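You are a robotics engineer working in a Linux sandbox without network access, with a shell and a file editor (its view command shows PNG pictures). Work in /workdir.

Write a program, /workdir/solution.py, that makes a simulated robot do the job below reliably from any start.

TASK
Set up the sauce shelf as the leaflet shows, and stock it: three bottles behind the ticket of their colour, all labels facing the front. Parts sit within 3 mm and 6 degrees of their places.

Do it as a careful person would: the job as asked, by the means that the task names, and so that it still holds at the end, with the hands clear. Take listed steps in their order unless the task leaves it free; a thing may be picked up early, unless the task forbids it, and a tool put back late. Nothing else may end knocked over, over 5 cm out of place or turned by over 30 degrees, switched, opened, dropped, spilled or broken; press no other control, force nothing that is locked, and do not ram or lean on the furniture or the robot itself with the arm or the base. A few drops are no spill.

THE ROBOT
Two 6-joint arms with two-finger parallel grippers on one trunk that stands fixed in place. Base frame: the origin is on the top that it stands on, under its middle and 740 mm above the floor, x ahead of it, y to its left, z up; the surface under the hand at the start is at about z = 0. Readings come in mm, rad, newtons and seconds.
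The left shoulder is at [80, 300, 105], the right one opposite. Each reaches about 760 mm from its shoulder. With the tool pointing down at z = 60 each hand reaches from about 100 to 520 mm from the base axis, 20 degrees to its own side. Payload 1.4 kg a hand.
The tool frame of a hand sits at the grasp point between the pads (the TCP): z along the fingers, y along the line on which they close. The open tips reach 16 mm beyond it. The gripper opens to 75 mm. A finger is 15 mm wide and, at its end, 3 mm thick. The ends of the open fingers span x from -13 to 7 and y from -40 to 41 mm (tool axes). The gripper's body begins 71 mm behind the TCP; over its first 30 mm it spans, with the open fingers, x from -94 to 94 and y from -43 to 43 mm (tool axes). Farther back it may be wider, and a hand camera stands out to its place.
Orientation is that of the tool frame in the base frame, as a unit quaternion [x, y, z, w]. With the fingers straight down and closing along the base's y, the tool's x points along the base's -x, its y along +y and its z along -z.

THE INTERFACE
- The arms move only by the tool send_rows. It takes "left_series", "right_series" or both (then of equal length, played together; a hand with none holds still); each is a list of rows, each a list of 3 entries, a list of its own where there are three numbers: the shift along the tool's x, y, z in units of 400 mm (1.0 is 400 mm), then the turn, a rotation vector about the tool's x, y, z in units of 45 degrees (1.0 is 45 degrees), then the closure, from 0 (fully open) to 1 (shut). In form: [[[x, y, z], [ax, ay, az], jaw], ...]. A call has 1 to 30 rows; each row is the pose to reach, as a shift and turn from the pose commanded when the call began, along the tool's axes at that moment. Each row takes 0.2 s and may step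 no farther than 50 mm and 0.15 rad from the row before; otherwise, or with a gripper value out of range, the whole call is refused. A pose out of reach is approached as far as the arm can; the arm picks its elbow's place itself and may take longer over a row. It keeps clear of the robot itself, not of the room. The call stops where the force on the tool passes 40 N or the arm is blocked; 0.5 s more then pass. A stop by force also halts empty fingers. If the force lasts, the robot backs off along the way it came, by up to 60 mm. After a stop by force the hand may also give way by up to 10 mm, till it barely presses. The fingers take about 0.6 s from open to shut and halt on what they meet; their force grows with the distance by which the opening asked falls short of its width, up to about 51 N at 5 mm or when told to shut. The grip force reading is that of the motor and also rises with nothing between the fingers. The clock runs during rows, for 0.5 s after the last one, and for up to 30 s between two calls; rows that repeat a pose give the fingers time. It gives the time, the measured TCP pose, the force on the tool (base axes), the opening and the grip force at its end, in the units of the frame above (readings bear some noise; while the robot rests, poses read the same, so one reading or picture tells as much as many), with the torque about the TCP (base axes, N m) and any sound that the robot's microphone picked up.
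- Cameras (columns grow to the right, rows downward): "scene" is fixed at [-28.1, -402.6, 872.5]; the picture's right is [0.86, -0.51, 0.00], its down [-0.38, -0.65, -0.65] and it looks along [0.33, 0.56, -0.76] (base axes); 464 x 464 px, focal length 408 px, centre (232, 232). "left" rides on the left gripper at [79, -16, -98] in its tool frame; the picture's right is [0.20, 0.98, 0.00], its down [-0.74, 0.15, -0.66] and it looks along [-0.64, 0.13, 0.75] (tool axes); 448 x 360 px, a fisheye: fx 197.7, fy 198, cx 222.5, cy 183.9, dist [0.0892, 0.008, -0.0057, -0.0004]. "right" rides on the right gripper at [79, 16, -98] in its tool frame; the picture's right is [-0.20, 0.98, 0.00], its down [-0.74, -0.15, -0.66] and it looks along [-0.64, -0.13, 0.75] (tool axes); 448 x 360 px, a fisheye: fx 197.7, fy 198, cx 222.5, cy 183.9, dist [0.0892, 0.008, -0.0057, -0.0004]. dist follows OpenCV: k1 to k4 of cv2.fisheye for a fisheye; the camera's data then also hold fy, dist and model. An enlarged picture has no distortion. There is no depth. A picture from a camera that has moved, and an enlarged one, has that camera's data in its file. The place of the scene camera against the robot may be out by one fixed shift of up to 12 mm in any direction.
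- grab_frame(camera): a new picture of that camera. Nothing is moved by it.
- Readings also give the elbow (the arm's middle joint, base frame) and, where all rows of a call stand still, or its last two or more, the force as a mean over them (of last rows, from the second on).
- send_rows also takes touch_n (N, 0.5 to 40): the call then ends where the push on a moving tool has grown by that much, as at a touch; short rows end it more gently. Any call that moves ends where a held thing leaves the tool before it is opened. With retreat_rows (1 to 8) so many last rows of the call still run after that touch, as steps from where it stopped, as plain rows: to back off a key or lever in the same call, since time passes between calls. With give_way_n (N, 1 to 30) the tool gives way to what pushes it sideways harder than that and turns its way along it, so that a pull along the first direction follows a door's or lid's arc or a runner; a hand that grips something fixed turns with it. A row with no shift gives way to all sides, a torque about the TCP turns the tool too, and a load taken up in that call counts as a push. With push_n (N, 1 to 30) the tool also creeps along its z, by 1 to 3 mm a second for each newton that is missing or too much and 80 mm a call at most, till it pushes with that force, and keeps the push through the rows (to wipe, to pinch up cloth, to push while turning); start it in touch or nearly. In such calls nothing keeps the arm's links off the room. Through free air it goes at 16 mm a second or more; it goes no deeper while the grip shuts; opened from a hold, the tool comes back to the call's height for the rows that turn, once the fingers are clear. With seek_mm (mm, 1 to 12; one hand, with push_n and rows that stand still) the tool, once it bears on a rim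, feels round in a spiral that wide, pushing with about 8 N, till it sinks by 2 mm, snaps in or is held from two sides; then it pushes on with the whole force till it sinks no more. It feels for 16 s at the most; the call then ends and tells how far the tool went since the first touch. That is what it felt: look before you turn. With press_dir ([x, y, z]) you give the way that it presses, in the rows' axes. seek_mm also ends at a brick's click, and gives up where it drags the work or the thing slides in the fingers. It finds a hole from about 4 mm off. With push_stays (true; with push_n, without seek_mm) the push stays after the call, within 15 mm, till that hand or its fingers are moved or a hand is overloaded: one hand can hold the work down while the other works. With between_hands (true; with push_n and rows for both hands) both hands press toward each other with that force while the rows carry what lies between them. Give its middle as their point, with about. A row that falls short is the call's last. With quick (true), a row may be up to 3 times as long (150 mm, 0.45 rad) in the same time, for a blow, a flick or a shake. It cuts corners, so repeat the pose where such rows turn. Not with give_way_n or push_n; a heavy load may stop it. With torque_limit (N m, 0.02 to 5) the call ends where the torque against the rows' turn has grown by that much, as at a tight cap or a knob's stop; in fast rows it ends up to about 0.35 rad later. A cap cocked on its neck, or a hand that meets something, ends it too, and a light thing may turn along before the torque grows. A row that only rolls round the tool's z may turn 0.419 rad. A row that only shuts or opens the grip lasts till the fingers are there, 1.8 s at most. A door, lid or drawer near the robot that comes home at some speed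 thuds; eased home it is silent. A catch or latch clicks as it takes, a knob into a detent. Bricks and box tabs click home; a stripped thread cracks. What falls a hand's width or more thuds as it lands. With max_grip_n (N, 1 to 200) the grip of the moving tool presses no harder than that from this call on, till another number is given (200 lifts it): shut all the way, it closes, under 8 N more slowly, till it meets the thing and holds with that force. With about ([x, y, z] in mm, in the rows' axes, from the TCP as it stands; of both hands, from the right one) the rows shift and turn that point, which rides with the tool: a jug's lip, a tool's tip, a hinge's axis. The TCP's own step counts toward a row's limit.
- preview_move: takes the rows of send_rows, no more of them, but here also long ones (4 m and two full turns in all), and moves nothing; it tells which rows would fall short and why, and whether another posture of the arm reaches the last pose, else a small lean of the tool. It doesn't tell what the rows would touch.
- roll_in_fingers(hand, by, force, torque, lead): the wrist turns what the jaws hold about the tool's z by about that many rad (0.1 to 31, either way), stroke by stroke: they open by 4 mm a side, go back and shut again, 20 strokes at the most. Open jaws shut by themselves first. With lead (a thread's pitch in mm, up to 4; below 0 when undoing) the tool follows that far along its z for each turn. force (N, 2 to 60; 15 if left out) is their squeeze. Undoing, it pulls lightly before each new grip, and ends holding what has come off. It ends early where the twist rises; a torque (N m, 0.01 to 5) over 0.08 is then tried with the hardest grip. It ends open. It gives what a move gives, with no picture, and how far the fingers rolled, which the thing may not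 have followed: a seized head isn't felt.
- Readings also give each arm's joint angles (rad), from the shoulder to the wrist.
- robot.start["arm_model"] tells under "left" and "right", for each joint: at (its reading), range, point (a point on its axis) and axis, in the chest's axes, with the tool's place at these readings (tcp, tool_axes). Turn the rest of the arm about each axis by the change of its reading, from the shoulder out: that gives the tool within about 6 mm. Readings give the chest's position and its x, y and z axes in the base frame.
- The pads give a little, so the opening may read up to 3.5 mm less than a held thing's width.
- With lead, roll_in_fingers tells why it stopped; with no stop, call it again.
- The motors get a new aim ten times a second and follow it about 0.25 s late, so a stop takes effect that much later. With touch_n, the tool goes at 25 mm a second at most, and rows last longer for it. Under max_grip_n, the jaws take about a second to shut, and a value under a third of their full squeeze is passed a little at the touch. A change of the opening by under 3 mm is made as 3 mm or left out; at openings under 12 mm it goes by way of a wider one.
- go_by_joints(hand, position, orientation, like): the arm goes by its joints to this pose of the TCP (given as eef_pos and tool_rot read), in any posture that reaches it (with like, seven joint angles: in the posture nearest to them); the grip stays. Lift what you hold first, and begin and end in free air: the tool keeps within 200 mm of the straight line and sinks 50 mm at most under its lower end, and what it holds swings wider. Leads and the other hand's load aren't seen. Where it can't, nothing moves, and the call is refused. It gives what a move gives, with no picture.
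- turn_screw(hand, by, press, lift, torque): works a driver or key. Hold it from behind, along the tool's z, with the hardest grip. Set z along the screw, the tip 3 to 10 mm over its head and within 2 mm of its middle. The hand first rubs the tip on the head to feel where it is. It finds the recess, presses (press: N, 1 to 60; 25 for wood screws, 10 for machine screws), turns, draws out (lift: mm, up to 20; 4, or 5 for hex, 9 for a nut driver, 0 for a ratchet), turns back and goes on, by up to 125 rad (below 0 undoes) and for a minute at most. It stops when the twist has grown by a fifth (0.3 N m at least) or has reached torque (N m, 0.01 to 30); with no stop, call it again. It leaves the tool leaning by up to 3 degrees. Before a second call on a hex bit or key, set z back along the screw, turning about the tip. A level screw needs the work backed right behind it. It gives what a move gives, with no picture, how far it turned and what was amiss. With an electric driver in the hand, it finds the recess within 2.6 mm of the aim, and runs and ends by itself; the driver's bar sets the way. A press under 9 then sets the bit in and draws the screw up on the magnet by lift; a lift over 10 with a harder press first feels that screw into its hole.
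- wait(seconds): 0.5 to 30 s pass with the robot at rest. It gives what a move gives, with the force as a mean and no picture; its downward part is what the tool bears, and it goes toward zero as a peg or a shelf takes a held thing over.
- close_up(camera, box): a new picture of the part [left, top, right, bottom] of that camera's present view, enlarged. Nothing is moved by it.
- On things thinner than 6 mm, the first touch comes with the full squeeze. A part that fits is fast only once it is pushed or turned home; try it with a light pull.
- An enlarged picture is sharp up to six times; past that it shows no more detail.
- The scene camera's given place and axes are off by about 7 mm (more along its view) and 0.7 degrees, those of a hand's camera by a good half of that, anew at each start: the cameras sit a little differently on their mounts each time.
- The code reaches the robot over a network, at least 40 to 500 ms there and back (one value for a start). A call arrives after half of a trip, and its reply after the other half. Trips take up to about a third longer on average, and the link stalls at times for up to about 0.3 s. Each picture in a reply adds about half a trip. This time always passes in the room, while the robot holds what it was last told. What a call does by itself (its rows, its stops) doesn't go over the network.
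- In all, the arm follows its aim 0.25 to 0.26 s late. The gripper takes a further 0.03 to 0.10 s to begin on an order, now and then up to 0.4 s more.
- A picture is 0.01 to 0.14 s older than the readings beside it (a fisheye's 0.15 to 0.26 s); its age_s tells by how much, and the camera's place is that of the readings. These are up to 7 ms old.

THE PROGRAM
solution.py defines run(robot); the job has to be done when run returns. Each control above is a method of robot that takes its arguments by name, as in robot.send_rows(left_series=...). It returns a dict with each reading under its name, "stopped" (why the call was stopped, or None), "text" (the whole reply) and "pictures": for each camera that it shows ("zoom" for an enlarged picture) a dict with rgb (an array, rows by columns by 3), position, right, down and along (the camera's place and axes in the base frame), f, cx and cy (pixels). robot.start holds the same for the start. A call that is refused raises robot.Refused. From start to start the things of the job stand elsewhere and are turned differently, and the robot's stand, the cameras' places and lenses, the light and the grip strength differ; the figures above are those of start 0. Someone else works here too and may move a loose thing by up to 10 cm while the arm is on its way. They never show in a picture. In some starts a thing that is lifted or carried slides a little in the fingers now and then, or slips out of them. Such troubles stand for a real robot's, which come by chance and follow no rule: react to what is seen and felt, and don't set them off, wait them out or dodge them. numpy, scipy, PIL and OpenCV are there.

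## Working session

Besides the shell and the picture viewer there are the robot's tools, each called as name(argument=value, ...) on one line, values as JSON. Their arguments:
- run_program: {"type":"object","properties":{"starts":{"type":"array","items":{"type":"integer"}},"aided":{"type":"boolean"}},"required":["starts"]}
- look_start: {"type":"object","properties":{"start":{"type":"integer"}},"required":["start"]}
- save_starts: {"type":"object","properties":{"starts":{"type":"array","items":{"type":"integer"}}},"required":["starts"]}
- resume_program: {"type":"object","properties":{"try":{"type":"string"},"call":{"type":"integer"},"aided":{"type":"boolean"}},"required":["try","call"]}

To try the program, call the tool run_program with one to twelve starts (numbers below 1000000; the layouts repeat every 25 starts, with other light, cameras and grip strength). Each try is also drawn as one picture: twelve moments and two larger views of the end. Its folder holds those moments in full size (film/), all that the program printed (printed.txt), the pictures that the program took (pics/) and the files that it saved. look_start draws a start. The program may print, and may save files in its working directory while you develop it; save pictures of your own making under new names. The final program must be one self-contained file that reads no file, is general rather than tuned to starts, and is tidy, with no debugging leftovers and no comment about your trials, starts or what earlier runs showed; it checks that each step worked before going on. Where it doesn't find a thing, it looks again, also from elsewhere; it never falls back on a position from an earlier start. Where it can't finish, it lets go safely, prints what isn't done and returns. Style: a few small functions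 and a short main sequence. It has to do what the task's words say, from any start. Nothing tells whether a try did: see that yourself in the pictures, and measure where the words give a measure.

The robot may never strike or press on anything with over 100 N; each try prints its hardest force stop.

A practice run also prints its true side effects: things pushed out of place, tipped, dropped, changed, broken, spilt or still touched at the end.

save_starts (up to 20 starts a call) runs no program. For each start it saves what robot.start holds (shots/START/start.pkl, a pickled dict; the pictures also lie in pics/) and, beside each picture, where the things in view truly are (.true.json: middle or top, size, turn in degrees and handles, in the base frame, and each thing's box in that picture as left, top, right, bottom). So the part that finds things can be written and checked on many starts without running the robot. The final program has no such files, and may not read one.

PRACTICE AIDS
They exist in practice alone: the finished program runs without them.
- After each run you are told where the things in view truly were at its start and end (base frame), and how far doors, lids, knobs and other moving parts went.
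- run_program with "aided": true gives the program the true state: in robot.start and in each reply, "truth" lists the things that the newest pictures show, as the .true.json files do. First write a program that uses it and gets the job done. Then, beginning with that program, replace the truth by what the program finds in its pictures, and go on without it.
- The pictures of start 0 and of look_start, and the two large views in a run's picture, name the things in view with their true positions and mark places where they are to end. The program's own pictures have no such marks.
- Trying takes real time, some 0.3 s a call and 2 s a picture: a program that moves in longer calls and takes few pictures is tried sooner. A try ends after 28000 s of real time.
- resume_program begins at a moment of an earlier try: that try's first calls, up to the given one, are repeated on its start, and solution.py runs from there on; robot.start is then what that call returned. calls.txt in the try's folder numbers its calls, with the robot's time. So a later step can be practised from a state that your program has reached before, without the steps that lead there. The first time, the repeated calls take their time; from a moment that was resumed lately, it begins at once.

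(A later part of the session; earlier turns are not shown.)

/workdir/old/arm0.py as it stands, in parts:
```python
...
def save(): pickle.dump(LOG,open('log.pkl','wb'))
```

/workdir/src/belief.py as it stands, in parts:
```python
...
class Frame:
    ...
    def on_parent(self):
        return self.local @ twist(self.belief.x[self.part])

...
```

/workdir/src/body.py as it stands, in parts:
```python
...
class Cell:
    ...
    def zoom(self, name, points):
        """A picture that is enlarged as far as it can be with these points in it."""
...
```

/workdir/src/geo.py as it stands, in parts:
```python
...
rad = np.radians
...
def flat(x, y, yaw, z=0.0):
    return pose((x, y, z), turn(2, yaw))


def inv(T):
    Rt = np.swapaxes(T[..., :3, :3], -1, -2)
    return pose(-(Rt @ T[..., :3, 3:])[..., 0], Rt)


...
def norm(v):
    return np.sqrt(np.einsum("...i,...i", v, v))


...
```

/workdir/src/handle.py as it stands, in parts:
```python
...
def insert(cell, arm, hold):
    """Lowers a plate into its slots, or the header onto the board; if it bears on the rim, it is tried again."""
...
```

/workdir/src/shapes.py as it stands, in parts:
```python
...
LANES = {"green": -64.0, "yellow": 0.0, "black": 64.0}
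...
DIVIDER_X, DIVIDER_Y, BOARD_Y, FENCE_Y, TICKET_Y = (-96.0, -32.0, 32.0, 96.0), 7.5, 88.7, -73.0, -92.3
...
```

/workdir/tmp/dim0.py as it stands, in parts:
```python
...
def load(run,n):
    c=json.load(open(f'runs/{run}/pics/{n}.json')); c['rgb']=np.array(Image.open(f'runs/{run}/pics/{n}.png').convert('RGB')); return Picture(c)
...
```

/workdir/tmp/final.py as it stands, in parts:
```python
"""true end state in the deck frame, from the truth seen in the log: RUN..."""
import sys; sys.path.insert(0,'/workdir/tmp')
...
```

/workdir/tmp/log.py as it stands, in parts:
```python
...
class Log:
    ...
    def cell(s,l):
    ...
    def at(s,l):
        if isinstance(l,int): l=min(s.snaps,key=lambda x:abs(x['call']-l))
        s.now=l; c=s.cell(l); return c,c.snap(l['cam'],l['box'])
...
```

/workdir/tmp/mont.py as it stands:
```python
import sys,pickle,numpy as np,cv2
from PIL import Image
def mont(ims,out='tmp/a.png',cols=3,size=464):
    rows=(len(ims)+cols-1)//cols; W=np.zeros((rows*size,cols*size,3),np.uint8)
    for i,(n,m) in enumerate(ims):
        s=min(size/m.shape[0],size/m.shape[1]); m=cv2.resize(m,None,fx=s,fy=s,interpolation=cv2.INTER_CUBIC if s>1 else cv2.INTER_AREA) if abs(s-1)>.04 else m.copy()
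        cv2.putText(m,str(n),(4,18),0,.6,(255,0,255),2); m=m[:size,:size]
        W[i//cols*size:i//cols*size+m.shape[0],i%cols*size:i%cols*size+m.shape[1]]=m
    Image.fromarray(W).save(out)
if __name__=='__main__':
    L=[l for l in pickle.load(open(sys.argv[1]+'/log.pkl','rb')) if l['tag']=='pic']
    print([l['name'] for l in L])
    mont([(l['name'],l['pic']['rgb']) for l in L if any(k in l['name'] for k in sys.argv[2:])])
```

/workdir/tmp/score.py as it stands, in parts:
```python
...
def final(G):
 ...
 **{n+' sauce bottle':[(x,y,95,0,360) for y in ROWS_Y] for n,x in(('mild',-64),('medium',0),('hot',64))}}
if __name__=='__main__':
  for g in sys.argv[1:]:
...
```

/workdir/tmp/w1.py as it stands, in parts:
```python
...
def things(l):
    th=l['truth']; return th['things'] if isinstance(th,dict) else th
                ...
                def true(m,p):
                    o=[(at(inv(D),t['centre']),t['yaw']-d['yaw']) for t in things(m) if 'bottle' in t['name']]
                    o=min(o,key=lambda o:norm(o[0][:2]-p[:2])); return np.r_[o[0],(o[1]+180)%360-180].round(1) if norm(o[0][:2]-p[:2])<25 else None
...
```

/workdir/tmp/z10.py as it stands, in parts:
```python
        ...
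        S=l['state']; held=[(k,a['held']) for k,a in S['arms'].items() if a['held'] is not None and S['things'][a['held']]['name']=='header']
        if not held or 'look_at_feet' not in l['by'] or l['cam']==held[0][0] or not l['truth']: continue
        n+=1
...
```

```bash
cd /workdir; cat tmp/say.sh; sed -n '/PLAN green bottle/,$p' runs/028_start127/say.txt | grep -v "locate\|MARK\|REVIEW\|END" | cut -c1-190 | head -80
```

```text
#!/bin/bash
# say.sh RUN a b [grep]
awk -F'[][ ]' -v a=$2 -v b=$3 '$2>=a && $2<=b' /workdir/runs/$1/say.txt | sed 's/\[  */[/g; s/  */ /g; s/ c[0-9]*\]/]/; s/(\([-0-9.]*\))/\1/g; s/-0\. /0 /g; s/\. / /g; s/\.,/,/g; s/\.\]/]/g; s/, /,/g' | grep -E "${4:-.}" | cut -c1-190
[394 654s c63] PLAN green bottle [('l', (0.93), ([  0.,   0., 114.]), 45, 37, ([  0., 140.])), ('l', (0.93), ([  0.,   0., 114.]), 45, 37, ([-39.,  66.]))]
[399 672s c64] HELD gap 37.1 [ 0.9 -0.6  0.7  0.3  0.2  0.1]
[405 683s c64] settled [-0.1  1.  -0.   0.2 -0.1 -0.1]
[408 689s c64] swoop [[0.3, -3.3, 4.7], [0.3, -3.5, 4.5]] [ 3. -2.  4. -1. -2.  3.]
[409 689s c65] feet 1 [[-0.1, -4.5, 4.4], [-0.1, -4.6, 4.4]]
[410 693s c65] swoop [[-0.2, 0.2, 3.2], [-0.2, 0.2, 3.2]] [ 3. -2.  0.  3. -2.  3.]
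[411 693s c65] feet 1 [[-0.6, 0.7, 3.5], [-0.6, 0.8, 3.5]]
[412 694s c65] lower -4.0 [[-0.7, 2.7, 0.3], [-0.7, 2.9, 0.3]]
[412 694s c65] stood [[-0.7, 2.7, 0.3], [-0.7, 2.9, 0.3]]
[417 698s c65] SITS green bottle [-0.4  2.7 -0.1  0.   0.  -0.4]
[417 698s c71] PLAN black bottle [('r', (0.88), ([  0.,   0., 114.]), 60, 37, ([  0., 140.])), ('r', (0.88), ([  0.,   0., 114.]), 60, 37, ([-39.,  66.]))]
[424 718s c71] HELD gap 37.0 [ 1.  -0.2 -1.  -0.1  0.2  0.1]
[433 730s c72] settled [-1.   0.2  0.   0.1  0.1  0.2]
[436 737s c72] swoop [[-0.7, -2.6, 4.0], [-0.7, -2.6, 4.0]] [-0. -4.  3.  4.  2. -3.]
[437 737s c72] feet 1 [[-1.7, -4.7, 2.7], [-1.7, -4.0, 3.1]]
[438 740s c72] swoop [[-3.1, -0.3, 5.0], [-3.1, -0.4, 4.4]] [-1. -5.  7.  6. -1.  6.]
[439 740s c73] feet 1 [[-2.4, 0.6, 4.7], [-2.5, 0.4, 4.1]]
[440 743s c73] swoop [[1.8, -0.8, -1.0], [1.8, -0.6, -0.7]] [ 1. -7. -6. 12. -8.  3.]
[441 746s c73] swoop [[0.9, 0.8, 4.1], [0.9, 0.6, 4.3]] [ 0. -8. -3.  9.  0.  3.]
[442 747s c73] lower -4.0 [[1.2, 2.8, -0.5], [1.2, 2.3, -0.5]]
[442 747s c73] stood [[1.2, 2.8, -0.5], [1.2, 2.3, -0.5]]
[447 751s c73] SITS black bottle [ 0.3  1.8  0.1  0.  -0.  -0.8]
[447 751s c79] PLAN yellow bottle [('r', (0.93), ([  0.,   0., 114.]), 45, 37, ([  0., 140.])), ('r', (0.93), ([  0.,   0., 114.]), 45, 37, ([  0., 140.])), ('l', (0.93), ([  0.,   0., 114.]
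[451 763s c79] HELD gap 37.1 [-1.   0.5 -0.1  0.  -0.1  0.1]
[457 777s c80] lower -7.0 [[-1.3, 0.2, -2.1], [-1.3, 0.2, -2.3]]
[457 777s c80] stood [[-1.3, 0.2, -2.1], [-1.3, 0.2, -2.3]]
[461 780s c80] SITS yellow bottle [-2.5  1.1  0.  -0.  -0.1 -0.6]
[461 780s c81] PLAN yellow bottle [('l', (0.93), ([  0.,   0., 114.]), 45, 37, ([  0., 140.])), ('l', (0.93), ([  0.,   0., 114.]), 45, 37, ([-39.,  66.]))]
[466 795s c82] HELD gap 37.1 [ 1.1 -0.2  1.1 -0.   0.3  0.1]
[472 806s c83] settled [-0.1  0.1  0.1  0.   0.1  0. ]
[475 813s c83] swoop [[-0.0, -4.2, 2.1], [-0.0, -4.1, 2.0]] [ 2. -4. -3.  3. -3. -1.]
[476 813s c83] feet 1 [[-0.4, -4.7, 1.2], [-0.4, -4.5, 1.3]]
[477 816s c83] swoop [[0.5, 1.3, 5.1], [0.5, 1.3, 5.2]] [ 1. -4. -0.  5. -2. -3.]
[478 816s c84] feet 1 [[-0.2, 1.3, 4.9], [-0.2, 1.5, 5.1]]
[479 819s c84] swoop [[0.2, 0.1, 5.0], [0.2, 0.1, 5.0]] [ 0. -7.  8. -3. -0. -2.]
[480 821s c84] lower -4.0 [[1.9, 2.1, -0.6], [1.9, 2.0, -0.4]]
[480 821s c84] stood [[1.9, 2.1, -0.6], [1.9, 2.0, -0.4]]
[485 825s c84] SITS yellow bottle [ 1.6  1.9 -0.  -0.   0.  -0.2]
[485 825s c90] PLAN yellow bottle [('l', (0.87), ([  0.,   0., 114.]), 20, 37, ([ 0., 24.])), ('l', (0.98), ([  0.,   0., 114.]), 20, 37, ([-39.,  66.]))]
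[491 839s c90] HELD gap 37.1 [-1.4 -1.2 -1.8  0.3 -0.4 -0.1]
[497 850s c91] settled [ 0.3 -0.7 -0.1 -0.1 -0.1 -0.1]
[500 856s c91] swoop [[-0.4, -4.5, 2.8], [-0.4, -4.4, 2.7]] [ 1. -2. -2.  0. -2. -2.]
[501 856s c92] feet 1 [[-1.5, -3.0, 2.2], [-1.5, -2.5, 2.0]]
[502 859s c92] swoop [[1.7, 0.5, 4.5], [1.7, 0.2, 4.6]] [ 3. -1. -1.  3.  1.  1.]
[503 859s c92] feet 1 [[1.4, -0.6, 3.8], [1.4, -0.6, 4.0]]
[504 862s c92] swoop [[-0.8, -0.3, 4.3], [-0.8, -0.1, 4.1]] [  1. -10.  11.  -9.  -0.  -3.]
[505 864s c92] lower -4.0 [[-0.2, 1.1, -0.2], [-0.2, 1.3, -0.2]]
[505 864s c92] stood [[-0.2, 1.1, -0.2], [-0.2, 1.3, -0.2]]
[510 868s c93] SITS yellow bottle [0.3 1.  0.1 0.  0.  0.4]
[510 868s c97] PLAN green bottle [('l', (0.87), ([  0.,   0., 114.]), 35, 37, ([ 0., 24.])), ('l', (0.97), ([  0.,   0., 114.]), 35, 37, ([-39.,  66.]))]
[514 878s c97] HELD gap 37.1 [ 0.2 -0.4  0.4 -0.2  0.2 -0.1]
[520 888s c98] settled [ 0.5  0.8 -0.7  0.2 -0.1 -0.1]
[523 895s c98] swoop [[-0.0, -3.1, 4.5], [-0.0, -3.1, 4.5]] [ 0.  1.  1.  2. -1. -0.]
[524 895s c99] feet 1 [[-0.4, -5.1, 5.9], [-0.4, -5.2, 5.9]]
[525 898s c99] swoop [[0.6, 0.7, 4.7], [0.6, 0.5, 4.7]] [ 1. -7. 12. -7.  2.  4.]
[526 898s c99] feet 1 [[-0.4, 0.5, 4.2], [-0.4, 0.2, 4.2]]
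[527 900s c99] lower -4.0 [[0.3, 1.5, 0.2], [0.3, 1.2, 0.2]]
[527 900s c99] stood [[0.3, 1.5, 0.2], [0.3, 1.2, 0.2]]
[532 904s c100] SITS green bottle [ 0.1  3.1  0.4  0.  -0.  -0.5]
[532 904s c101] PLAN black bottle [('r', (0.92), ([  0.,   0., 114.]), 50, 37, ([  0., 140.])), ('r', (0.92), ([  0.,   0., 114.]), 50, 37, ([-39.,  66.]))]
[537 918s c101] HELD gap 37.1 [-1.9 -0.5 -1.5  0.3 -0.   0.2]
[546 932s c102] settled [ 1.  -1.5 -4.  -0.5 -0.4  0.2]
[549 938s c102] swoop [[-0.7, -3.5, 3.2], [-0.7, -3.4, 3.2]] [-0. -3.  1.  4. -1. -3.]
[550 938s c102] feet 1 [[-1.3, -7.5, 1.5], [-1.3, -7.0, 1.7]]
[551 941s c102] swoop [[0.6, 0.5, 4.4], [0.6, 0.4, 4.3]] [ 2. -1. -1.  4. -2. -3.]
[552 941s c103] feet 1 [[0.7, 0.7, 4.7], [0.7, 0.6, 4.5]]
[553 943s c103] lower -4.0 [[-0.5, 2.4, 0.6], [-0.6, 2.0, 0.2]]
[553 943s c103] stood [[-0.5, 2.4, 0.6], [-0.6, 2.0, 0.2]]
[558 947s c103] SITS black bottle [-0.4  1.5 -0.2 -0.1 -0.  -0.4]
[558 947s c106] PLAN yellow bottle [('r', (0.87), ([  0.,   0., 114.]), 60, 37, ([  0., 140.])), ('r', (0.53), ([  0.,   0., 114.]), 60, 37, ([-14.,  66.]))]
[562 958s c107] HELD gap 37.1 [-1.8  0.   0.1 -0.1  0.1  0.1]
[570 971s c108] settled [-1.   0.5  0.6  0.2  0.2  0. ]
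[573 977s c108] swoop [[-1.3, 2.1, 4.8], [-1.3, 2.1, 4.6]] [ 1. -1. -0.  7. -1. -1.]
[574 977s c108] feet 1 [[-0.2, 3.9, 2.4], [-0.2, 4.1, 2.3]]
[575 980s c108] swoop [[-0.4, -0.8, 1.5], [-0.4, -0.9, 1.8]] [-1. -8.  6.  1.  0.  1.]
[576 980s c109] feet 1 [[-1.0, -1.2, 1.8], [-1.0, -1.1, 2.0]]
[577 983s c109] swoop [[0.4, 0.7, 1.1], [0.4, 0.7, 1.2]] [ -0. -11.  -2.  10.   1.  -2.]
[578 984s c109] lower -4.0 [[-1.8, 1.6, 1.1], [-1.8, 1.6, 0.7]]
[578 984s c109] stood [[-1.8, 1.6, 1.1], [-1.8, 1.6, 0.7]]
[583 989s c109] SITS yellow bottle [-1.8  0.8  0.   0.   0.  -0.2]
```

```bash
cd /workdir; ls start0 start0/pics pics | head -30; python - <<'E'
import json
d=json.load(open('shots/0/pics/000_scene.true.json')) if __import__('os').path.exists('shots/0/pics/000_scene.true.json') else None
print(str(d)[:1500])
E
python - <<'E'
from PIL import Image
im=Image.open('/workdir/start0/pics/000_scene.png'); print(im.size); im.resize((im.width*2,im.height*2),Image.LANCZOS).save('/workdir/tmp/a.png')
E
```

```text
pics:

start0:
pics

start0/pics:
000_left.json
000_left.png
000_right.json
000_right.png
000_scene.json
000_scene.png
{'time_s': 0.0, 'things': [{'name': 'shelf deck', 'centre': [288.0, 204.0, 18.0], 'size': [220.0, 205.0, 36.0], 'yaw': -94.0, 'tilt': 0, 'foot_top_z': [0.0, 36.0], 'box': [168, 203, 273, 294]}, {'name': 'lane divider', 'centre': [387.0, 381.0, 48.0], 'size': [152.0, 3.0, 58.0], 'yaw': 7.0, 'tilt': 0, 'foot_top_z': [19.0, 77.0], 'box': [197, 171, 238, 201]}, {'name': 'lane divider', 'centre': [382.0, 414.0, 48.0], 'size': [152.0, 3.0, 58.0], 'yaw': 7.0, 'tilt': 0, 'foot_top_z': [19.0, 77.0], 'box': [190, 165, 226, 195]}, {'name': 'lane divider', 'centre': [378.0, 448.0, 48.0], 'size': [152.0, 3.0, 58.0], 'yaw': 7.0, 'tilt': 0, 'foot_top_z': [19.0, 77.0], 'box':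 [184, 158, 224, 188]}, {'name': 'lane divider', 'centre': [373.0, 482.0, 48.0], 'size': [152.0, 3.0, 58.0], 'yaw': 7.0, 'tilt': 0, 'foot_top_z': [19.0, 77.0], 'box': [177, 152, 218, 182]}, {'name': 'front fence', 'centre': [369.0, 516.0, 45.0], 'size': [200.0, 4.0, 52.0], 'yaw': 7.0, 'tilt': 0, 'foot_top_z': [19.0, 71.0], 'box': [164, 144, 218, 179]}, {'name': 'back board', 'centre': [358.0, 601.0, 94.0], 'size': [194.0, 5.0, 174.0], 'yaw': 7.0, 'tilt': 0, 'foot_top_z': [7.0, 181.0], 'box': [171, 124, 202, 156]}, {'name': 'header sign', 'centre': [364.0, 557.0, 30.0], 'size': [204.0, 12.0, 50.0], 'yaw': 7.0, 'tilt': 0, 'foot_top_z': [5.0, 55.0], 'box': [159, 141, 212, 174]}, {'name': 'price ticket', 'centre': [186.0, -116.0, 30.0], 'size': [48.0, 3.0, 46.0], 'yaw': -60.0, 'tilt': 0, 'foot_top_z': [7.0, 53.0], 'box': [24
(464, 464)
```

View /workdir/tmp/a.png

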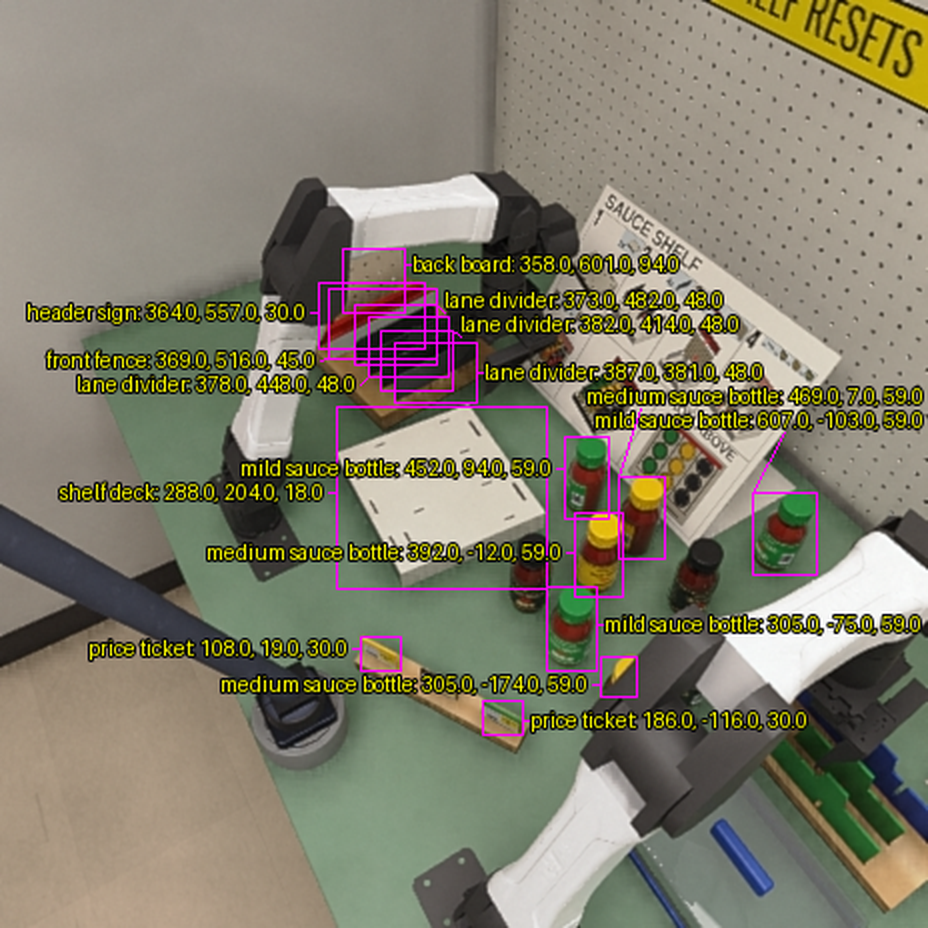

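```bash
cd /workdir; ls runs | sed 's/_start.*//' | uniq -c | tr '\n' ';'; ls tmp/*.png | head -50; for d in runs/00[1-6]*; do echo $d $(ls $d/pics 2>/dev/null | tr '\n' ' ' | cut -c1-400); done; sed -n 1,154p src/shapes.py | cut -c1-170
```

```text
      1 002;      1 004;      1 005;      3 006;      1 007;      1 008;      2 009;      4 010;      8 011;      3 012;      2 013;      2 014;      1 015;      8 016;      8 017;      4 018;      6 019;      6 020;      1 021;      1 022;      8 023;      8 024;     12 025;     12 026;      1 027;     12 028;tmp/a.png
tmp/b.png
tmp/sheet0.png
tmp/sheet1.png
tmp/sheet2.png
runs/002_start1 000_left.json 000_left.png 000_right.json 000_right.png 000_scene.json 000_scene.png
runs/004_start10 000_left.json 000_left.png 000_right.json 000_right.png 000_scene.json 000_scene.png 001_zoom.json 001_zoom.png 002_zoom.json 002_zoom.png 003_zoom.json 003_zoom.png 004_zoom.json 004_zoom.png 005_zoom.json 005_zoom.png 006_zoom.json 006_zoom.png 007_zoom.json 007_zoom.png 008_zoom.json 008_zoom.png 009_zoom.json 009_zoom.png
runs/005_start0 000_left.json 000_left.png 000_right.json 000_right.png 000_scene.json 000_scene.png 027_left.json 027_left.png
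runs/006_start0 000_left.json 000_left.png 000_right.json 000_right.png 000_scene.json 000_scene.png 003_left.json 003_left.png 006_left.json 006_left.png 008_left.json 008_left.png 011_left.json 011_left.png 013_left.json 013_left.png 016_left.json 016_left.png 018_left.json 018_left.png 021_left.json 021_left.png 023_left.json 023_left.png 025_left.json 025_left.png 028_left.json 028_left.png 031_left.json 031_
runs/006_start25 000_left.json 000_left.png 000_right.json 000_right.png 000_scene.json 000_scene.png 003_left.json 003_left.png 006_left.json 006_left.png 008_left.json 008_left.png 011_left.json 011_left.png 013_left.json 013_left.png 016_left.json 016_left.png 018_left.json 018_left.png 021_left.json 021_left.png 023_left.json 023_left.png 025_left.json 025_left.png 028_left.json 028_left.png 031_left.json 031_
runs/006_start50 000_left.json 000_left.png 000_right.json 000_right.png 000_scene.json 000_scene.png 003_left.json 003_left.png 006_left.json 006_left.png 008_left.json 008_left.png 010_left.json 010_left.png 013_left.json 013_left.png 015_left.json 015_left.png 017_left.json 017_left.png 020_left.json 020_left.png 022_left.json 022_left.png 024_left.json 024_left.png 026_left.json 026_left.png 029_left.json 029_
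from geo import *

# A shape has boxes (middle, half size, corner radius) that fill it, samples of its edges
# (point, direction, two face normals, kind) and spots (point, colour, weight) of known colour.
Shape = namedtuple("Shape", "name boxes edges spots")
SHARP, SMOOTH, RIM = 0, 1, 2
WHITE, WOOD, RED, DARK, GREEN, YELLOW, BENCH, HOLE = range(8)
UP = np.array([0.0, 0.0, 1.0])


def box(low, high, radius=0.0):
    return [*np.add(low, high) / 2, *np.subtract(high, low) / 2, radius]


def spots(colour, weight, xs, ys, zs):
    points = list(itertools.product(xs, ys, zs))
    return [[*p, colour, weight / len(points)] for p in points]


def edge(a, b, n1, n2, kind, step):
    length = norm(b - a)
    count = max(1, round(length / step))
    return [[*(a + (b - a) * (i + 0.5) / count), *(b - a) / length, *n1, *n2, kind] for i in range(count)]


def prism(corners, low, high, step, axes=np.eye(3)):
    """Edges of an anticlockwise outline that is drawn out along the third of the axes."""
    points, along = np.asarray(corners, float) @ axes[:2], axes[2]
    sides = np.roll(points, -1, 0) - points
    normals = np.cross(sides / norm(sides)[:, None], along)
    rows = []
    for a, side, n, before in zip(points, sides, normals, np.roll(normals, 1, 0)):
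        rows += edge(a + low * along, a + side + low * along, n, -along, SHARP, step)
        rows += edge(a + high * along, a + side + high * along, n, along, SHARP, step)
        if np.cross(before, n) @ along > 0:
            kind = SMOOTH if before @ n > 0.8 else SHARP
            rows += edge(a + low * along, a + high * along, before, n, kind, min(step, (high - low) / 2))
    return rows


def rectangle(x0, y0, x1, y1):
    return [(x0, y0), (x1, y0), (x1, y1), (x0, y1)]


def arc(x, y, radius, angles):
    return [(x + radius * np.cos(a), y + radius * np.sin(a)) for a in rad(angles)]


def slotted(name, x, y0, y1, top, slots, colours):
    """A block with slots (x, y, length, width) in its top."""
    edges = prism(rectangle(-x, y0, x, y1), 0, top, 9)
    for sx, sy, length, width in slots:
        rim = np.c_[rectangle(sx - length / 2, sy - width / 2, sx + length / 2, sy + width / 2), [top] * 4]
        for a, b in zip(rim, np.roll(rim, -1, 0)):
            edges += edge(a, b, UP, np.cross(b - a, UP) / norm(b - a), RIM, max(3.5, norm(b - a) / 10))
    return Shape(name, np.array([box((-x, y0, 0), (x, y1, top))]), np.array(edges), np.array(colours))


UPRIGHT = np.array([[1.0, 0, 0], [0, 0, 1], [0, -1, 0]])


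def plate(name, half, thick, height, tabs, tab_half, tab, colours, corner=0.0, rail=0.0):
    """An upright plate; its origin is in the middle of the edge that it rests on."""
    foot = [(x + dx * tab_half, -dz * tab) for x in tabs for dx, dz in ((-1, 0), (-1, 1), (1, 1), (1, 0))]
    top = [(half, height - rail), (-half, height - rail)]
    if corner:
        top = arc(half - corner, height - corner, corner, [0, 22, 45, 68, 90])
        top += [(-x, z) for x, z in top[::-1]]
    edges = prism([(-half, 0)] + foot + [(half, 0)] + top, -thick / 2, thick / 2, min(6, half / 8), UPRIGHT)
    edges = [e for e in edges if (e[2] > 3 - tab or not tab) and not (rail and e[2] >= height - rail)]
    if rail:
        edges += prism(rectangle(-half, height - rail, half, height), -2, 2, 6, UPRIGHT)
    boxes = [box((-half, -thick / 2, 0), (half, thick / 2, height))]
    boxes += [box((x - tab_half, -thick / 2, -tab), (x + tab_half, thick / 2, 0)) for x in tabs]
    return Shape(name, np.array(boxes), np.array(edges), np.array(colours))


def wedged(shape, rise, tip):
    """A plate with a wedge on its top."""
    half, thick, top = shape.boxes[0, 3:6] * [1, 1, 2]
    edges = [e for e in shape.edges if e[2] < top - 0.1]
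    for face in np.array([(0, -1, 0), (0, 1, 0)]):
        slope = (rise * face + (thick - tip) * UP) / np.hypot(rise, thick - tip)
        for middle, *rest in ((thick * face + top * UP, face, slope, SMOOTH), (tip * face + (top + rise) * UP, slope, UP, SHARP)):
            edges += edge(middle - (half, 0, 0), middle + (half, 0, 0), *rest, 6)
    return shape._replace(edges=np.array(edges), boxes=np.vstack([shape.boxes, box((-half, -tip, top), (half, tip, top + rise))]))


def ticket(name, colour):
    return plate(name + " ticket", 24, 3, 34, [0], 12, 12, spots(colour, 1, (-18, -9, 0, 9, 18), [0], [31]), corner=3)


def bottle(name, colour):
    around = np.arange(0, 360, 12)
    body = [e for e in prism(arc(0, 0, 25, around), 20, 70, 10) if e[12] == SMOOTH]
    edges = body + prism(arc(0, 0, CAP_RADIUS, around), 103, 118.3, 4)
    colours = spots(colour, 1, (-10, 0, 10), (-10, 0, 10), [118]) + spots(RED, 0.3, [0], [0], (76, 84))
    colours += [[x, y, 118, colour, -0.08] for x, y in arc(0, 0, 27, np.arange(0, 360, 30))]
    boxes = [box((-r, -r, low), (r, r, high), r) for r, low, high in ((25, 0, 84), (22, 84, 96), (CAP_RADIUS, 96, 118))]
    return Shape(name + " bottle", np.array(boxes), np.array(edges), np.array(colours))


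def leaflet():
    slope = pose(R=turn(0, -LEAFLET_LEAN))
    edges = prism(rectangle(-210, 0, 210, 297), -1, 1, 15, UPRIGHT @ slope[:3, :3].T)
    printed = spots(WHITE, 1, np.linspace(-200, 200, 9), [0], (10, 135, 288))
    printed += spots(WHITE, 0.5, (-200, -100, 48, 200), [0], (40, 100, 170))
    printed += spots(GREEN, 0.2, [92], [0], (45, 70, 95)) + spots(YELLOW, 0.2, [124], [0], (45, 70, 95))
    colours = [[*at(slope, s[:3]), *s[3:]] for s in printed]
    colours += spots(WHITE, -1, np.linspace(-200, 200, 9), [-14], [0])
    colours += spots(BENCH, 0.3, (-228, 228), (5, 25), [0])
    steps = np.linspace(0, 297, 11)[:, None] * slope[:3, 2]
    boxes = [box((-212, a[1], 0), (212, 200, b[2])) for a, b in zip(steps, steps[1:])]
    return Shape("leaflet", np.array(boxes), np.array(edges), np.array(colours))


CAP_RADIUS, LEAFLET_LEAN = 18.7, rad(35)
DECK_TOP, RACK_TOP, HOLDER_TOP, BOARD_TOP, POCKET = 36.0, 31.0, 19.0, 150.0, 14.0
LANES = {"green": -64.0, "yellow": 0.0, "black": 64.0}
HUES = {"green": GREEN, "yellow": YELLOW, "black": DARK}
DIVIDER_X, DIVIDER_Y, BOARD_Y, FENCE_Y, TICKET_Y = (-96.0, -32.0, 32.0, 96.0), 7.5, 88.7, -73.0, -92.3
ROWS_Y = (57.0, 6.0, -44.5)
IN_RACK = {"divider": (-112.0, -78.0, -44.0, -10.0), "fence": 24.5, "header": 65.5, "board": 109.5}
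IN_HOLDER = (-78.0, 0.0, 78.0)

DECK_SLOTS = ([(x, DIVIDER_Y + y, 4, 15) for x in DIVIDER_X for y in (-50, 50)]
              + [(x, y, *size) for x in (-64, 64) for y, size in ((BOARD_Y, (33, 6)), (FENCE_Y, (17, 4)))]
              + [(x, TICKET_Y, 25, 4) for x in LANES.values()])
DECK = slotted("deck", 110, -102.5, 102.5, DECK_TOP, DECK_SLOTS,
               spots(WHITE, 1, (-103, -50, 0, 50, 103), (-82, -20, 30, 96), [DECK_TOP])
               + spots(WHITE, -0.4, (-124, 124), (-80, -30, 30, 80), [DECK_TOP])
               + spots(WHITE, -0.4, (-90, -30, 30, 90), (-116, 116), [DECK_TOP])
               + [[x, y, DECK_TOP, HOLE, 0.06] for x, y, _, _ in DECK_SLOTS])
RACK = slotted("rack", 109.3, -126, 125, RACK_TOP,
               [(x, y, 15, 4) for x in (-50, 50) for y in IN_RACK["divider"]]
               + [(x, IN_RACK[part], *size) for x in (-64, 64) for part, size in (("fence", (17, 4)), ("board", (33, 6)))]
               + [(0, IN_RACK["header"], 205, 13)],
               spots(WOOD, 1, (-102, 102), (-118, -80, -40, 0, 88, 118), [RACK_TOP])
               + spots(WOOD, 0.3, (-50, 0, 50), [-120], [RACK_TOP])
               + spots(WOOD, -0.5, (-135, 135), (-110, -50, 10, 70), [16])
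               + spots(WOOD, -0.3, (-80, 0, 80), [-150], [16]))
HOLDER = slotted("holder", 105.5, -16, 16, HOLDER_TOP, [(x, 0, 25, 4) for x in IN_HOLDER],
                 spots(WOOD, 1, (-100, -45, -33, 33, 45, 100), (-9, 0, 9), [HOLDER_TOP])
                 + spots(BENCH, 0.6, (-100, -39, 39, 100), (-40, 40), [10])
                 + spots(BENCH, 0.3, (-120, 120), [0], [10]))
DIVIDER = plate("divider", 76, 3, 46, (-50, 50), 7, 12, spots(DARK, 0.2, (-65, -30, 0, 30, 65), [0], (15, 35)), corner=10)
FENCE = plate("fence", 100, 3, 40, (-64, 64), 8, 12, spots(RED, 0.2, (-90, -45, 0, 45, 90), [0], [38]), rail=5)
BOARD = wedged(plate("board", 97, 5, BOARD_TOP - 4, (-64, 64), 16, 24, spots(BENCH, -0.3, (-85, 0, 85), [0], (60, 135))), 4, 1)
HEADER = plate("header", 102, 12, 50, [], 0, 0, spots(RED, 0.5, (-92, -45, 0, 45, 92), [0], [48]))
TICKETS = {name: ticket(name, colour) for name, colour in HUES.items()}
ANY_TICKET = plate("ticket", 24, 3, 34, [0], 12, 12, spots(WOOD, -0.3, (-15, 0, 15), [0], [28]) + spots(BENCH, -0.3, (-15, 0, 15), [0], [28]), corner=3)
BOTTLES = {name: bottle(name, colour) for name, colour in HUES.items()}
LEAFLET = leaflet()
WEIGHTS = {"divider": 0.3, "fence": 0.3, "board": 1.2, "header": 0.8, **{b.name: 2.5 for b in BOTTLES.values()}}
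```

```bash
cd /workdir; python - <<'E'
import sys; sys.path.insert(0,'tmp')
from dev import mont
from PIL import Image
import glob, numpy as np
fs=sorted(glob.glob('runs/004_start10/pics/*zoom.png'))
print([Image.open(f).size for f in fs])
mont([(i+1,np.array(Image.open(f).convert('RGB'))) for i,f in enumerate(fs)],'tmp/a.png',cols=3,size=400)
E
```

```text
[(464, 464), (464, 464), (464, 464), (464, 464), (464, 464), (464, 464), (464, 464), (464, 464), (448, 448)]
```

View /workdir/tmp/a.png

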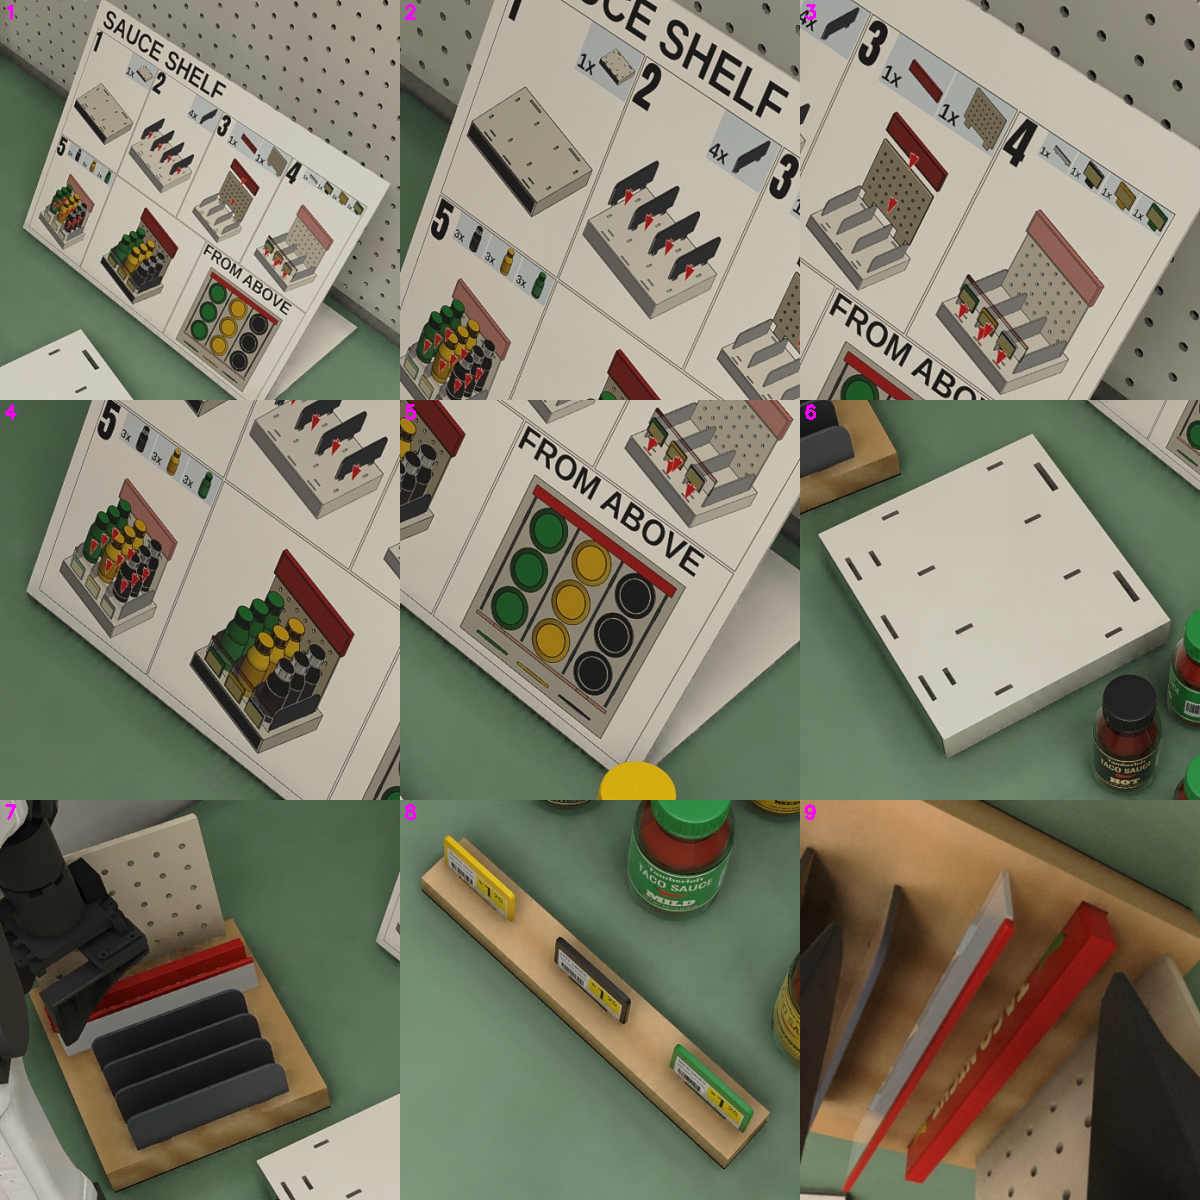

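```bash
cd /workdir; python - <<'E'
from PIL import Image
im=Image.open('runs/004_start10/pics/005_zoom.png').convert('RGB').crop((60,70,360,410)).resize((1200,1360),Image.BICUBIC); im.save('tmp/a.png')
E
```

```text
(no output)
```

View /workdir/tmp/a.png

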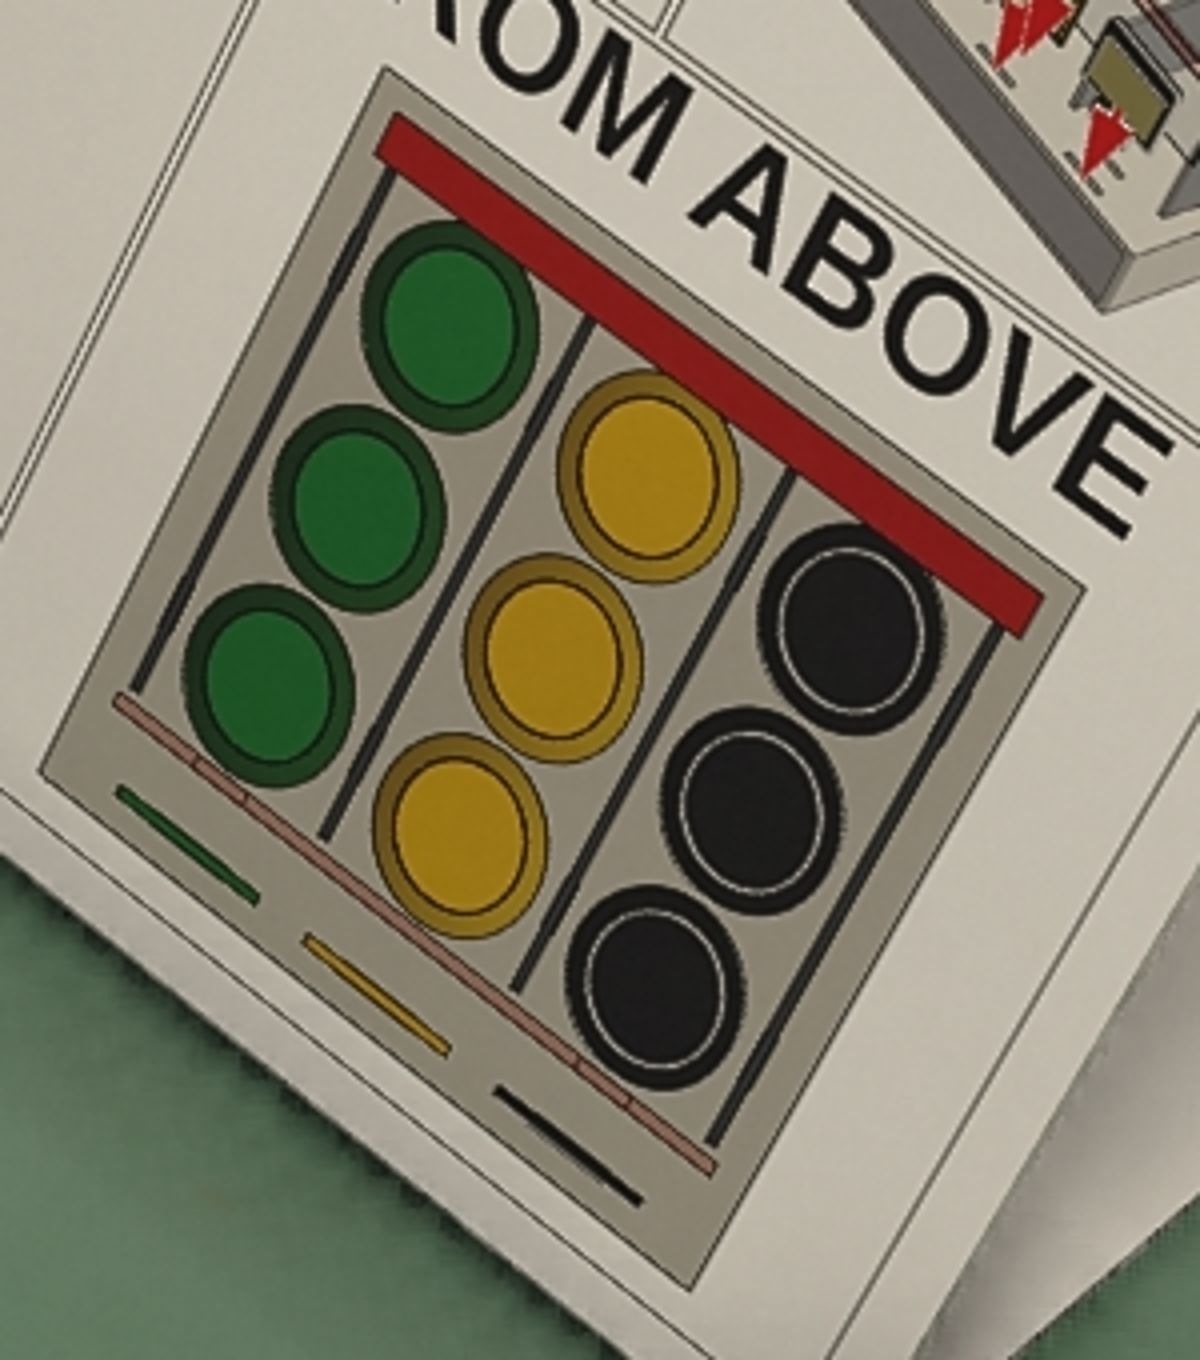

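```bash
cd /workdir; python - <<'E'
import cv2, numpy as np
src=np.float32([(386,67),(1085,590),(691,1291),(40,772)]); dst=np.float32([(-110,102.5),(110,102.5),(110,-102.5),(-110,-102.5)])
H=cv2.getPerspectiveTransform(src,dst)
pts=np.float32([[(450,327),(358,508),(269,686),(649,477),(553,658),(461,836),(852,630),(753,811),(656,987),(188,846),(377,994),(568,1146),(118,700),(712,1170),(387,133),(1032,617)]])
print(cv2.perspectiveTransform(pts,H)[0].round(1))
E
```

```text
[[-6.420e+01  5.950e+01]
 [-6.430e+01  7.600e+00]
 [-6.410e+01 -4.460e+01]
 [-0.000e+00  5.970e+01]
 [-3.000e-01  7.700e+00]
 [ 1.000e-01 -4.450e+01]
 [ 6.410e+01  5.990e+01]
 [ 6.410e+01  7.900e+00]
 [ 6.390e+01 -4.410e+01]
 [-6.420e+01 -9.290e+01]
 [-2.000e-01 -9.240e+01]
 [ 6.360e+01 -9.250e+01]
 [-9.940e+01 -7.320e+01]
 [ 9.940e+01 -7.330e+01]
 [-1.020e+02  8.930e+01]
 [ 1.019e+02  8.940e+01]]
```

```bash
cd /workdir
cat > tmp/b1.py <<'E'
"""per bottle placement: belief vs truth by stage.  b1.py RUNGLOB"""
import sys; sys.path.insert(0,'/workdir/tmp')
from log import *
from score import final
from scipy.optimize import least_squares
PL={'lane divider':[(x,7.5) for x in DIVIDER_X],'front fence':[(0,-73)],'back board':[(0,89)],'price ticket':[(x,-92.5) for x in(-64,0,64)],'shelf deck':[(0,0)]}
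def true_deck(T):
    d=next(t for t in T if 'deck' in t['name']); x0=np.r_[d['centre'][:2],d['yaw']]
    def res(x):
        D=inv(flat(x[0],x[1],rad(x[2]))); o=[(x[2]-x0[2])/.29,*((x[:2]-x0[:2])/.29)]
        for t in T:
            if t['name'] in PL and 'deck' not in t['name']:
                p=at(D,t['centre'])[:2]; w=min(PL[t['name']],key=lambda w:norm(p-w))
                if norm(p-w)<3: o+=list((p-w)/.5)
        return o
    x=least_squares(res,x0).x; return flat(x[0],x[1],rad(x[2]))
NAME={'green':'mild','yellow':'medium','black':'hot'}
def rows(G):
    T=final(G); D=inv(true_deck(T)); out=[]
    S=G.snaps
    def both(i,k):
        l=S[i]; c=G.cell(S[i+1]) if S[i+1]['call']==l['call']+1 else None
        return c
    cur=None
    for i,l in enumerate(S[:-1]):
        by=l['by']; st=l['state']; h=[a['held'] for a in st['arms'].values() if a['held'] is not None]
        if 'look_at_feet' in by and h and 'bottle' in st['things'][h[0]]['name']: cur=(i,h[0])
        if 'let_go' in by and 'glance' in by and cur:
            j,k=cur; cur=None
            # next state without motion of the bottle
            after=G.cell(next(m for m in G.L if 'state' in m and m['call']>=l['call'] and m is not l and G.L.index(m)>G.L.index(l)) if False else S[i+1]); before=G.cell(S[i-1]); t=after.things[k]
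            if t.parent is not after.deck: continue
            nm=NAME[t.shape.name.split()[0]]; goal=np.array([LANES[t.shape.name.split()[0]],min((59.5,7.5,-44.5),key=lambda y:abs(y-t.on_parent[1,3]))])
            def tr(L):
                P=[at(D,u['centre']) for u in L or [] if u['name'].startswith(nm)]; P=[p for p in P if norm(p[:2]-goal)<15]
                return P[0][:2]-goal if P else np.full(2,np.nan)
            end=G.end(); 
            out.append(np.r_[l['call'],goal,l['cam']=='left',before.things[k].on_parent[:2,3]-goal,t.on_parent[:2,3]-goal,tr(l['truth']),tr(T),end.things[k].on_parent[:2,3]-goal])
    return np.array(out)
if __name__=='__main__':
    A=[]
    for g in sys.argv[1:]:
        for r in sorted(glob.glob('/workdir/runs/'+g)):
            R=rows(Log(r)); A.append(np.c_[np.full(len(R),int(r.split('start')[-1])),R])
    A=np.vstack(A); np.save('/workdir/tmp/b1.npy',A); np.set_printoptions(precision=1,suppress=True,linewidth=200)
    def s(n,X): X=X[~np.isnan(X).any(1)]; print(n,len(X),'mean',X.mean(0).round(2).tolist(),'sd',X.std(0).round(2).tolist(),'>3:',(norm(X)>3).mean().round(2))
    for y in (59.5,7.5,-44.5):
        B=A[A[:,3]==y]; print('row',y)
        s(' released belief',B[:,5:7]); s(' seen belief',B[:,7:9]); s(' true',B[:,9:11]); s(' true end',B[:,11:13]); s(' true-released',B[:,9:11]-B[:,5:7]); s(' true-seen',B[:,9:11]-B[:,7:9]); s(' end-true',B[:,11:13]-B[:,9:11]); s(' trueend-review',B[:,11:13]-B[:,13:15])
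E
time python tmp/b1.py '028*'
```

```text
row 59.5
 released belief 36 mean [0.12, -1.3] sd [1.2, 1.33] >3: 0.14
 seen belief 36 mean [-0.07, -1.4] sd [1.32, 1.37] >3: 0.17
 true 26 mean [0.4, -0.66] sd [1.29, 2.16] >3: 0.27
 true end 27 mean [0.43, 0.4] sd [1.35, 1.49] >3: 0.07
 true-released 26 mean [0.21, 0.64] sd [0.9, 1.32] >3: 0.04
 true-seen 26 mean [0.45, 0.73] sd [0.85, 1.35] >3: 0.04
 end-true 26 mean [-0.05, 1.1] sd [0.37, 1.51] >3: 0.12
 trueend-review 27 mean [-0.18, 1.59] sd [0.98, 1.07] >3: 0.11
row 7.5
 released belief 38 mean [-0.2, -0.77] sd [1.5, 1.31] >3: 0.11
 seen belief 38 mean [-0.11, -0.8] sd [1.61, 1.52] >3: 0.21
 true 26 mean [0.38, 0.42] sd [2.19, 2.25] >3: 0.31
 true end 27 mean [0.39, 1.58] sd [1.92, 1.32] >3: 0.33
 true-released 26 mean [0.37, 1.17] sd [1.45, 1.79] >3: 0.23
 true-seen 26 mean [0.21, 1.29] sd [1.2, 1.49] >3: 0.19
 end-true 26 mean [0.04, 1.17] sd [0.7, 1.89] >3: 0.23
 trueend-review 27 mean [-0.11, 1.2] sd [0.77, 1.01] >3: 0.04
row -44.5
 released belief 38 mean [0.22, 0.76] sd [1.85, 1.35] >3: 0.16
 seen belief 38 mean [0.19, 0.83] sd [1.9, 1.25] >3: 0.18
 true 25 mean [0.02, 1.96] sd [2.05, 1.57] >3: 0.52
 true end 25 mean [-0.15, 1.91] sd [1.73, 1.6] >3: 0.48
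 true-released 25 mean [-0.09, 1.12] sd [1.0, 1.7] >3: 0.2
 true-seen 25 mean [0.0, 0.85] sd [0.61, 1.33] >3: 0.04
 end-true 25 mean [-0.17, -0.05] sd [0.84, 0.25] >3: 0.04
 trueend-review 25 mean [-0.22, 1.06] sd [0.66, 1.09] >3: 0.0
real	0m11.551s
user	0m9.680s
sys	0m1.645s
```

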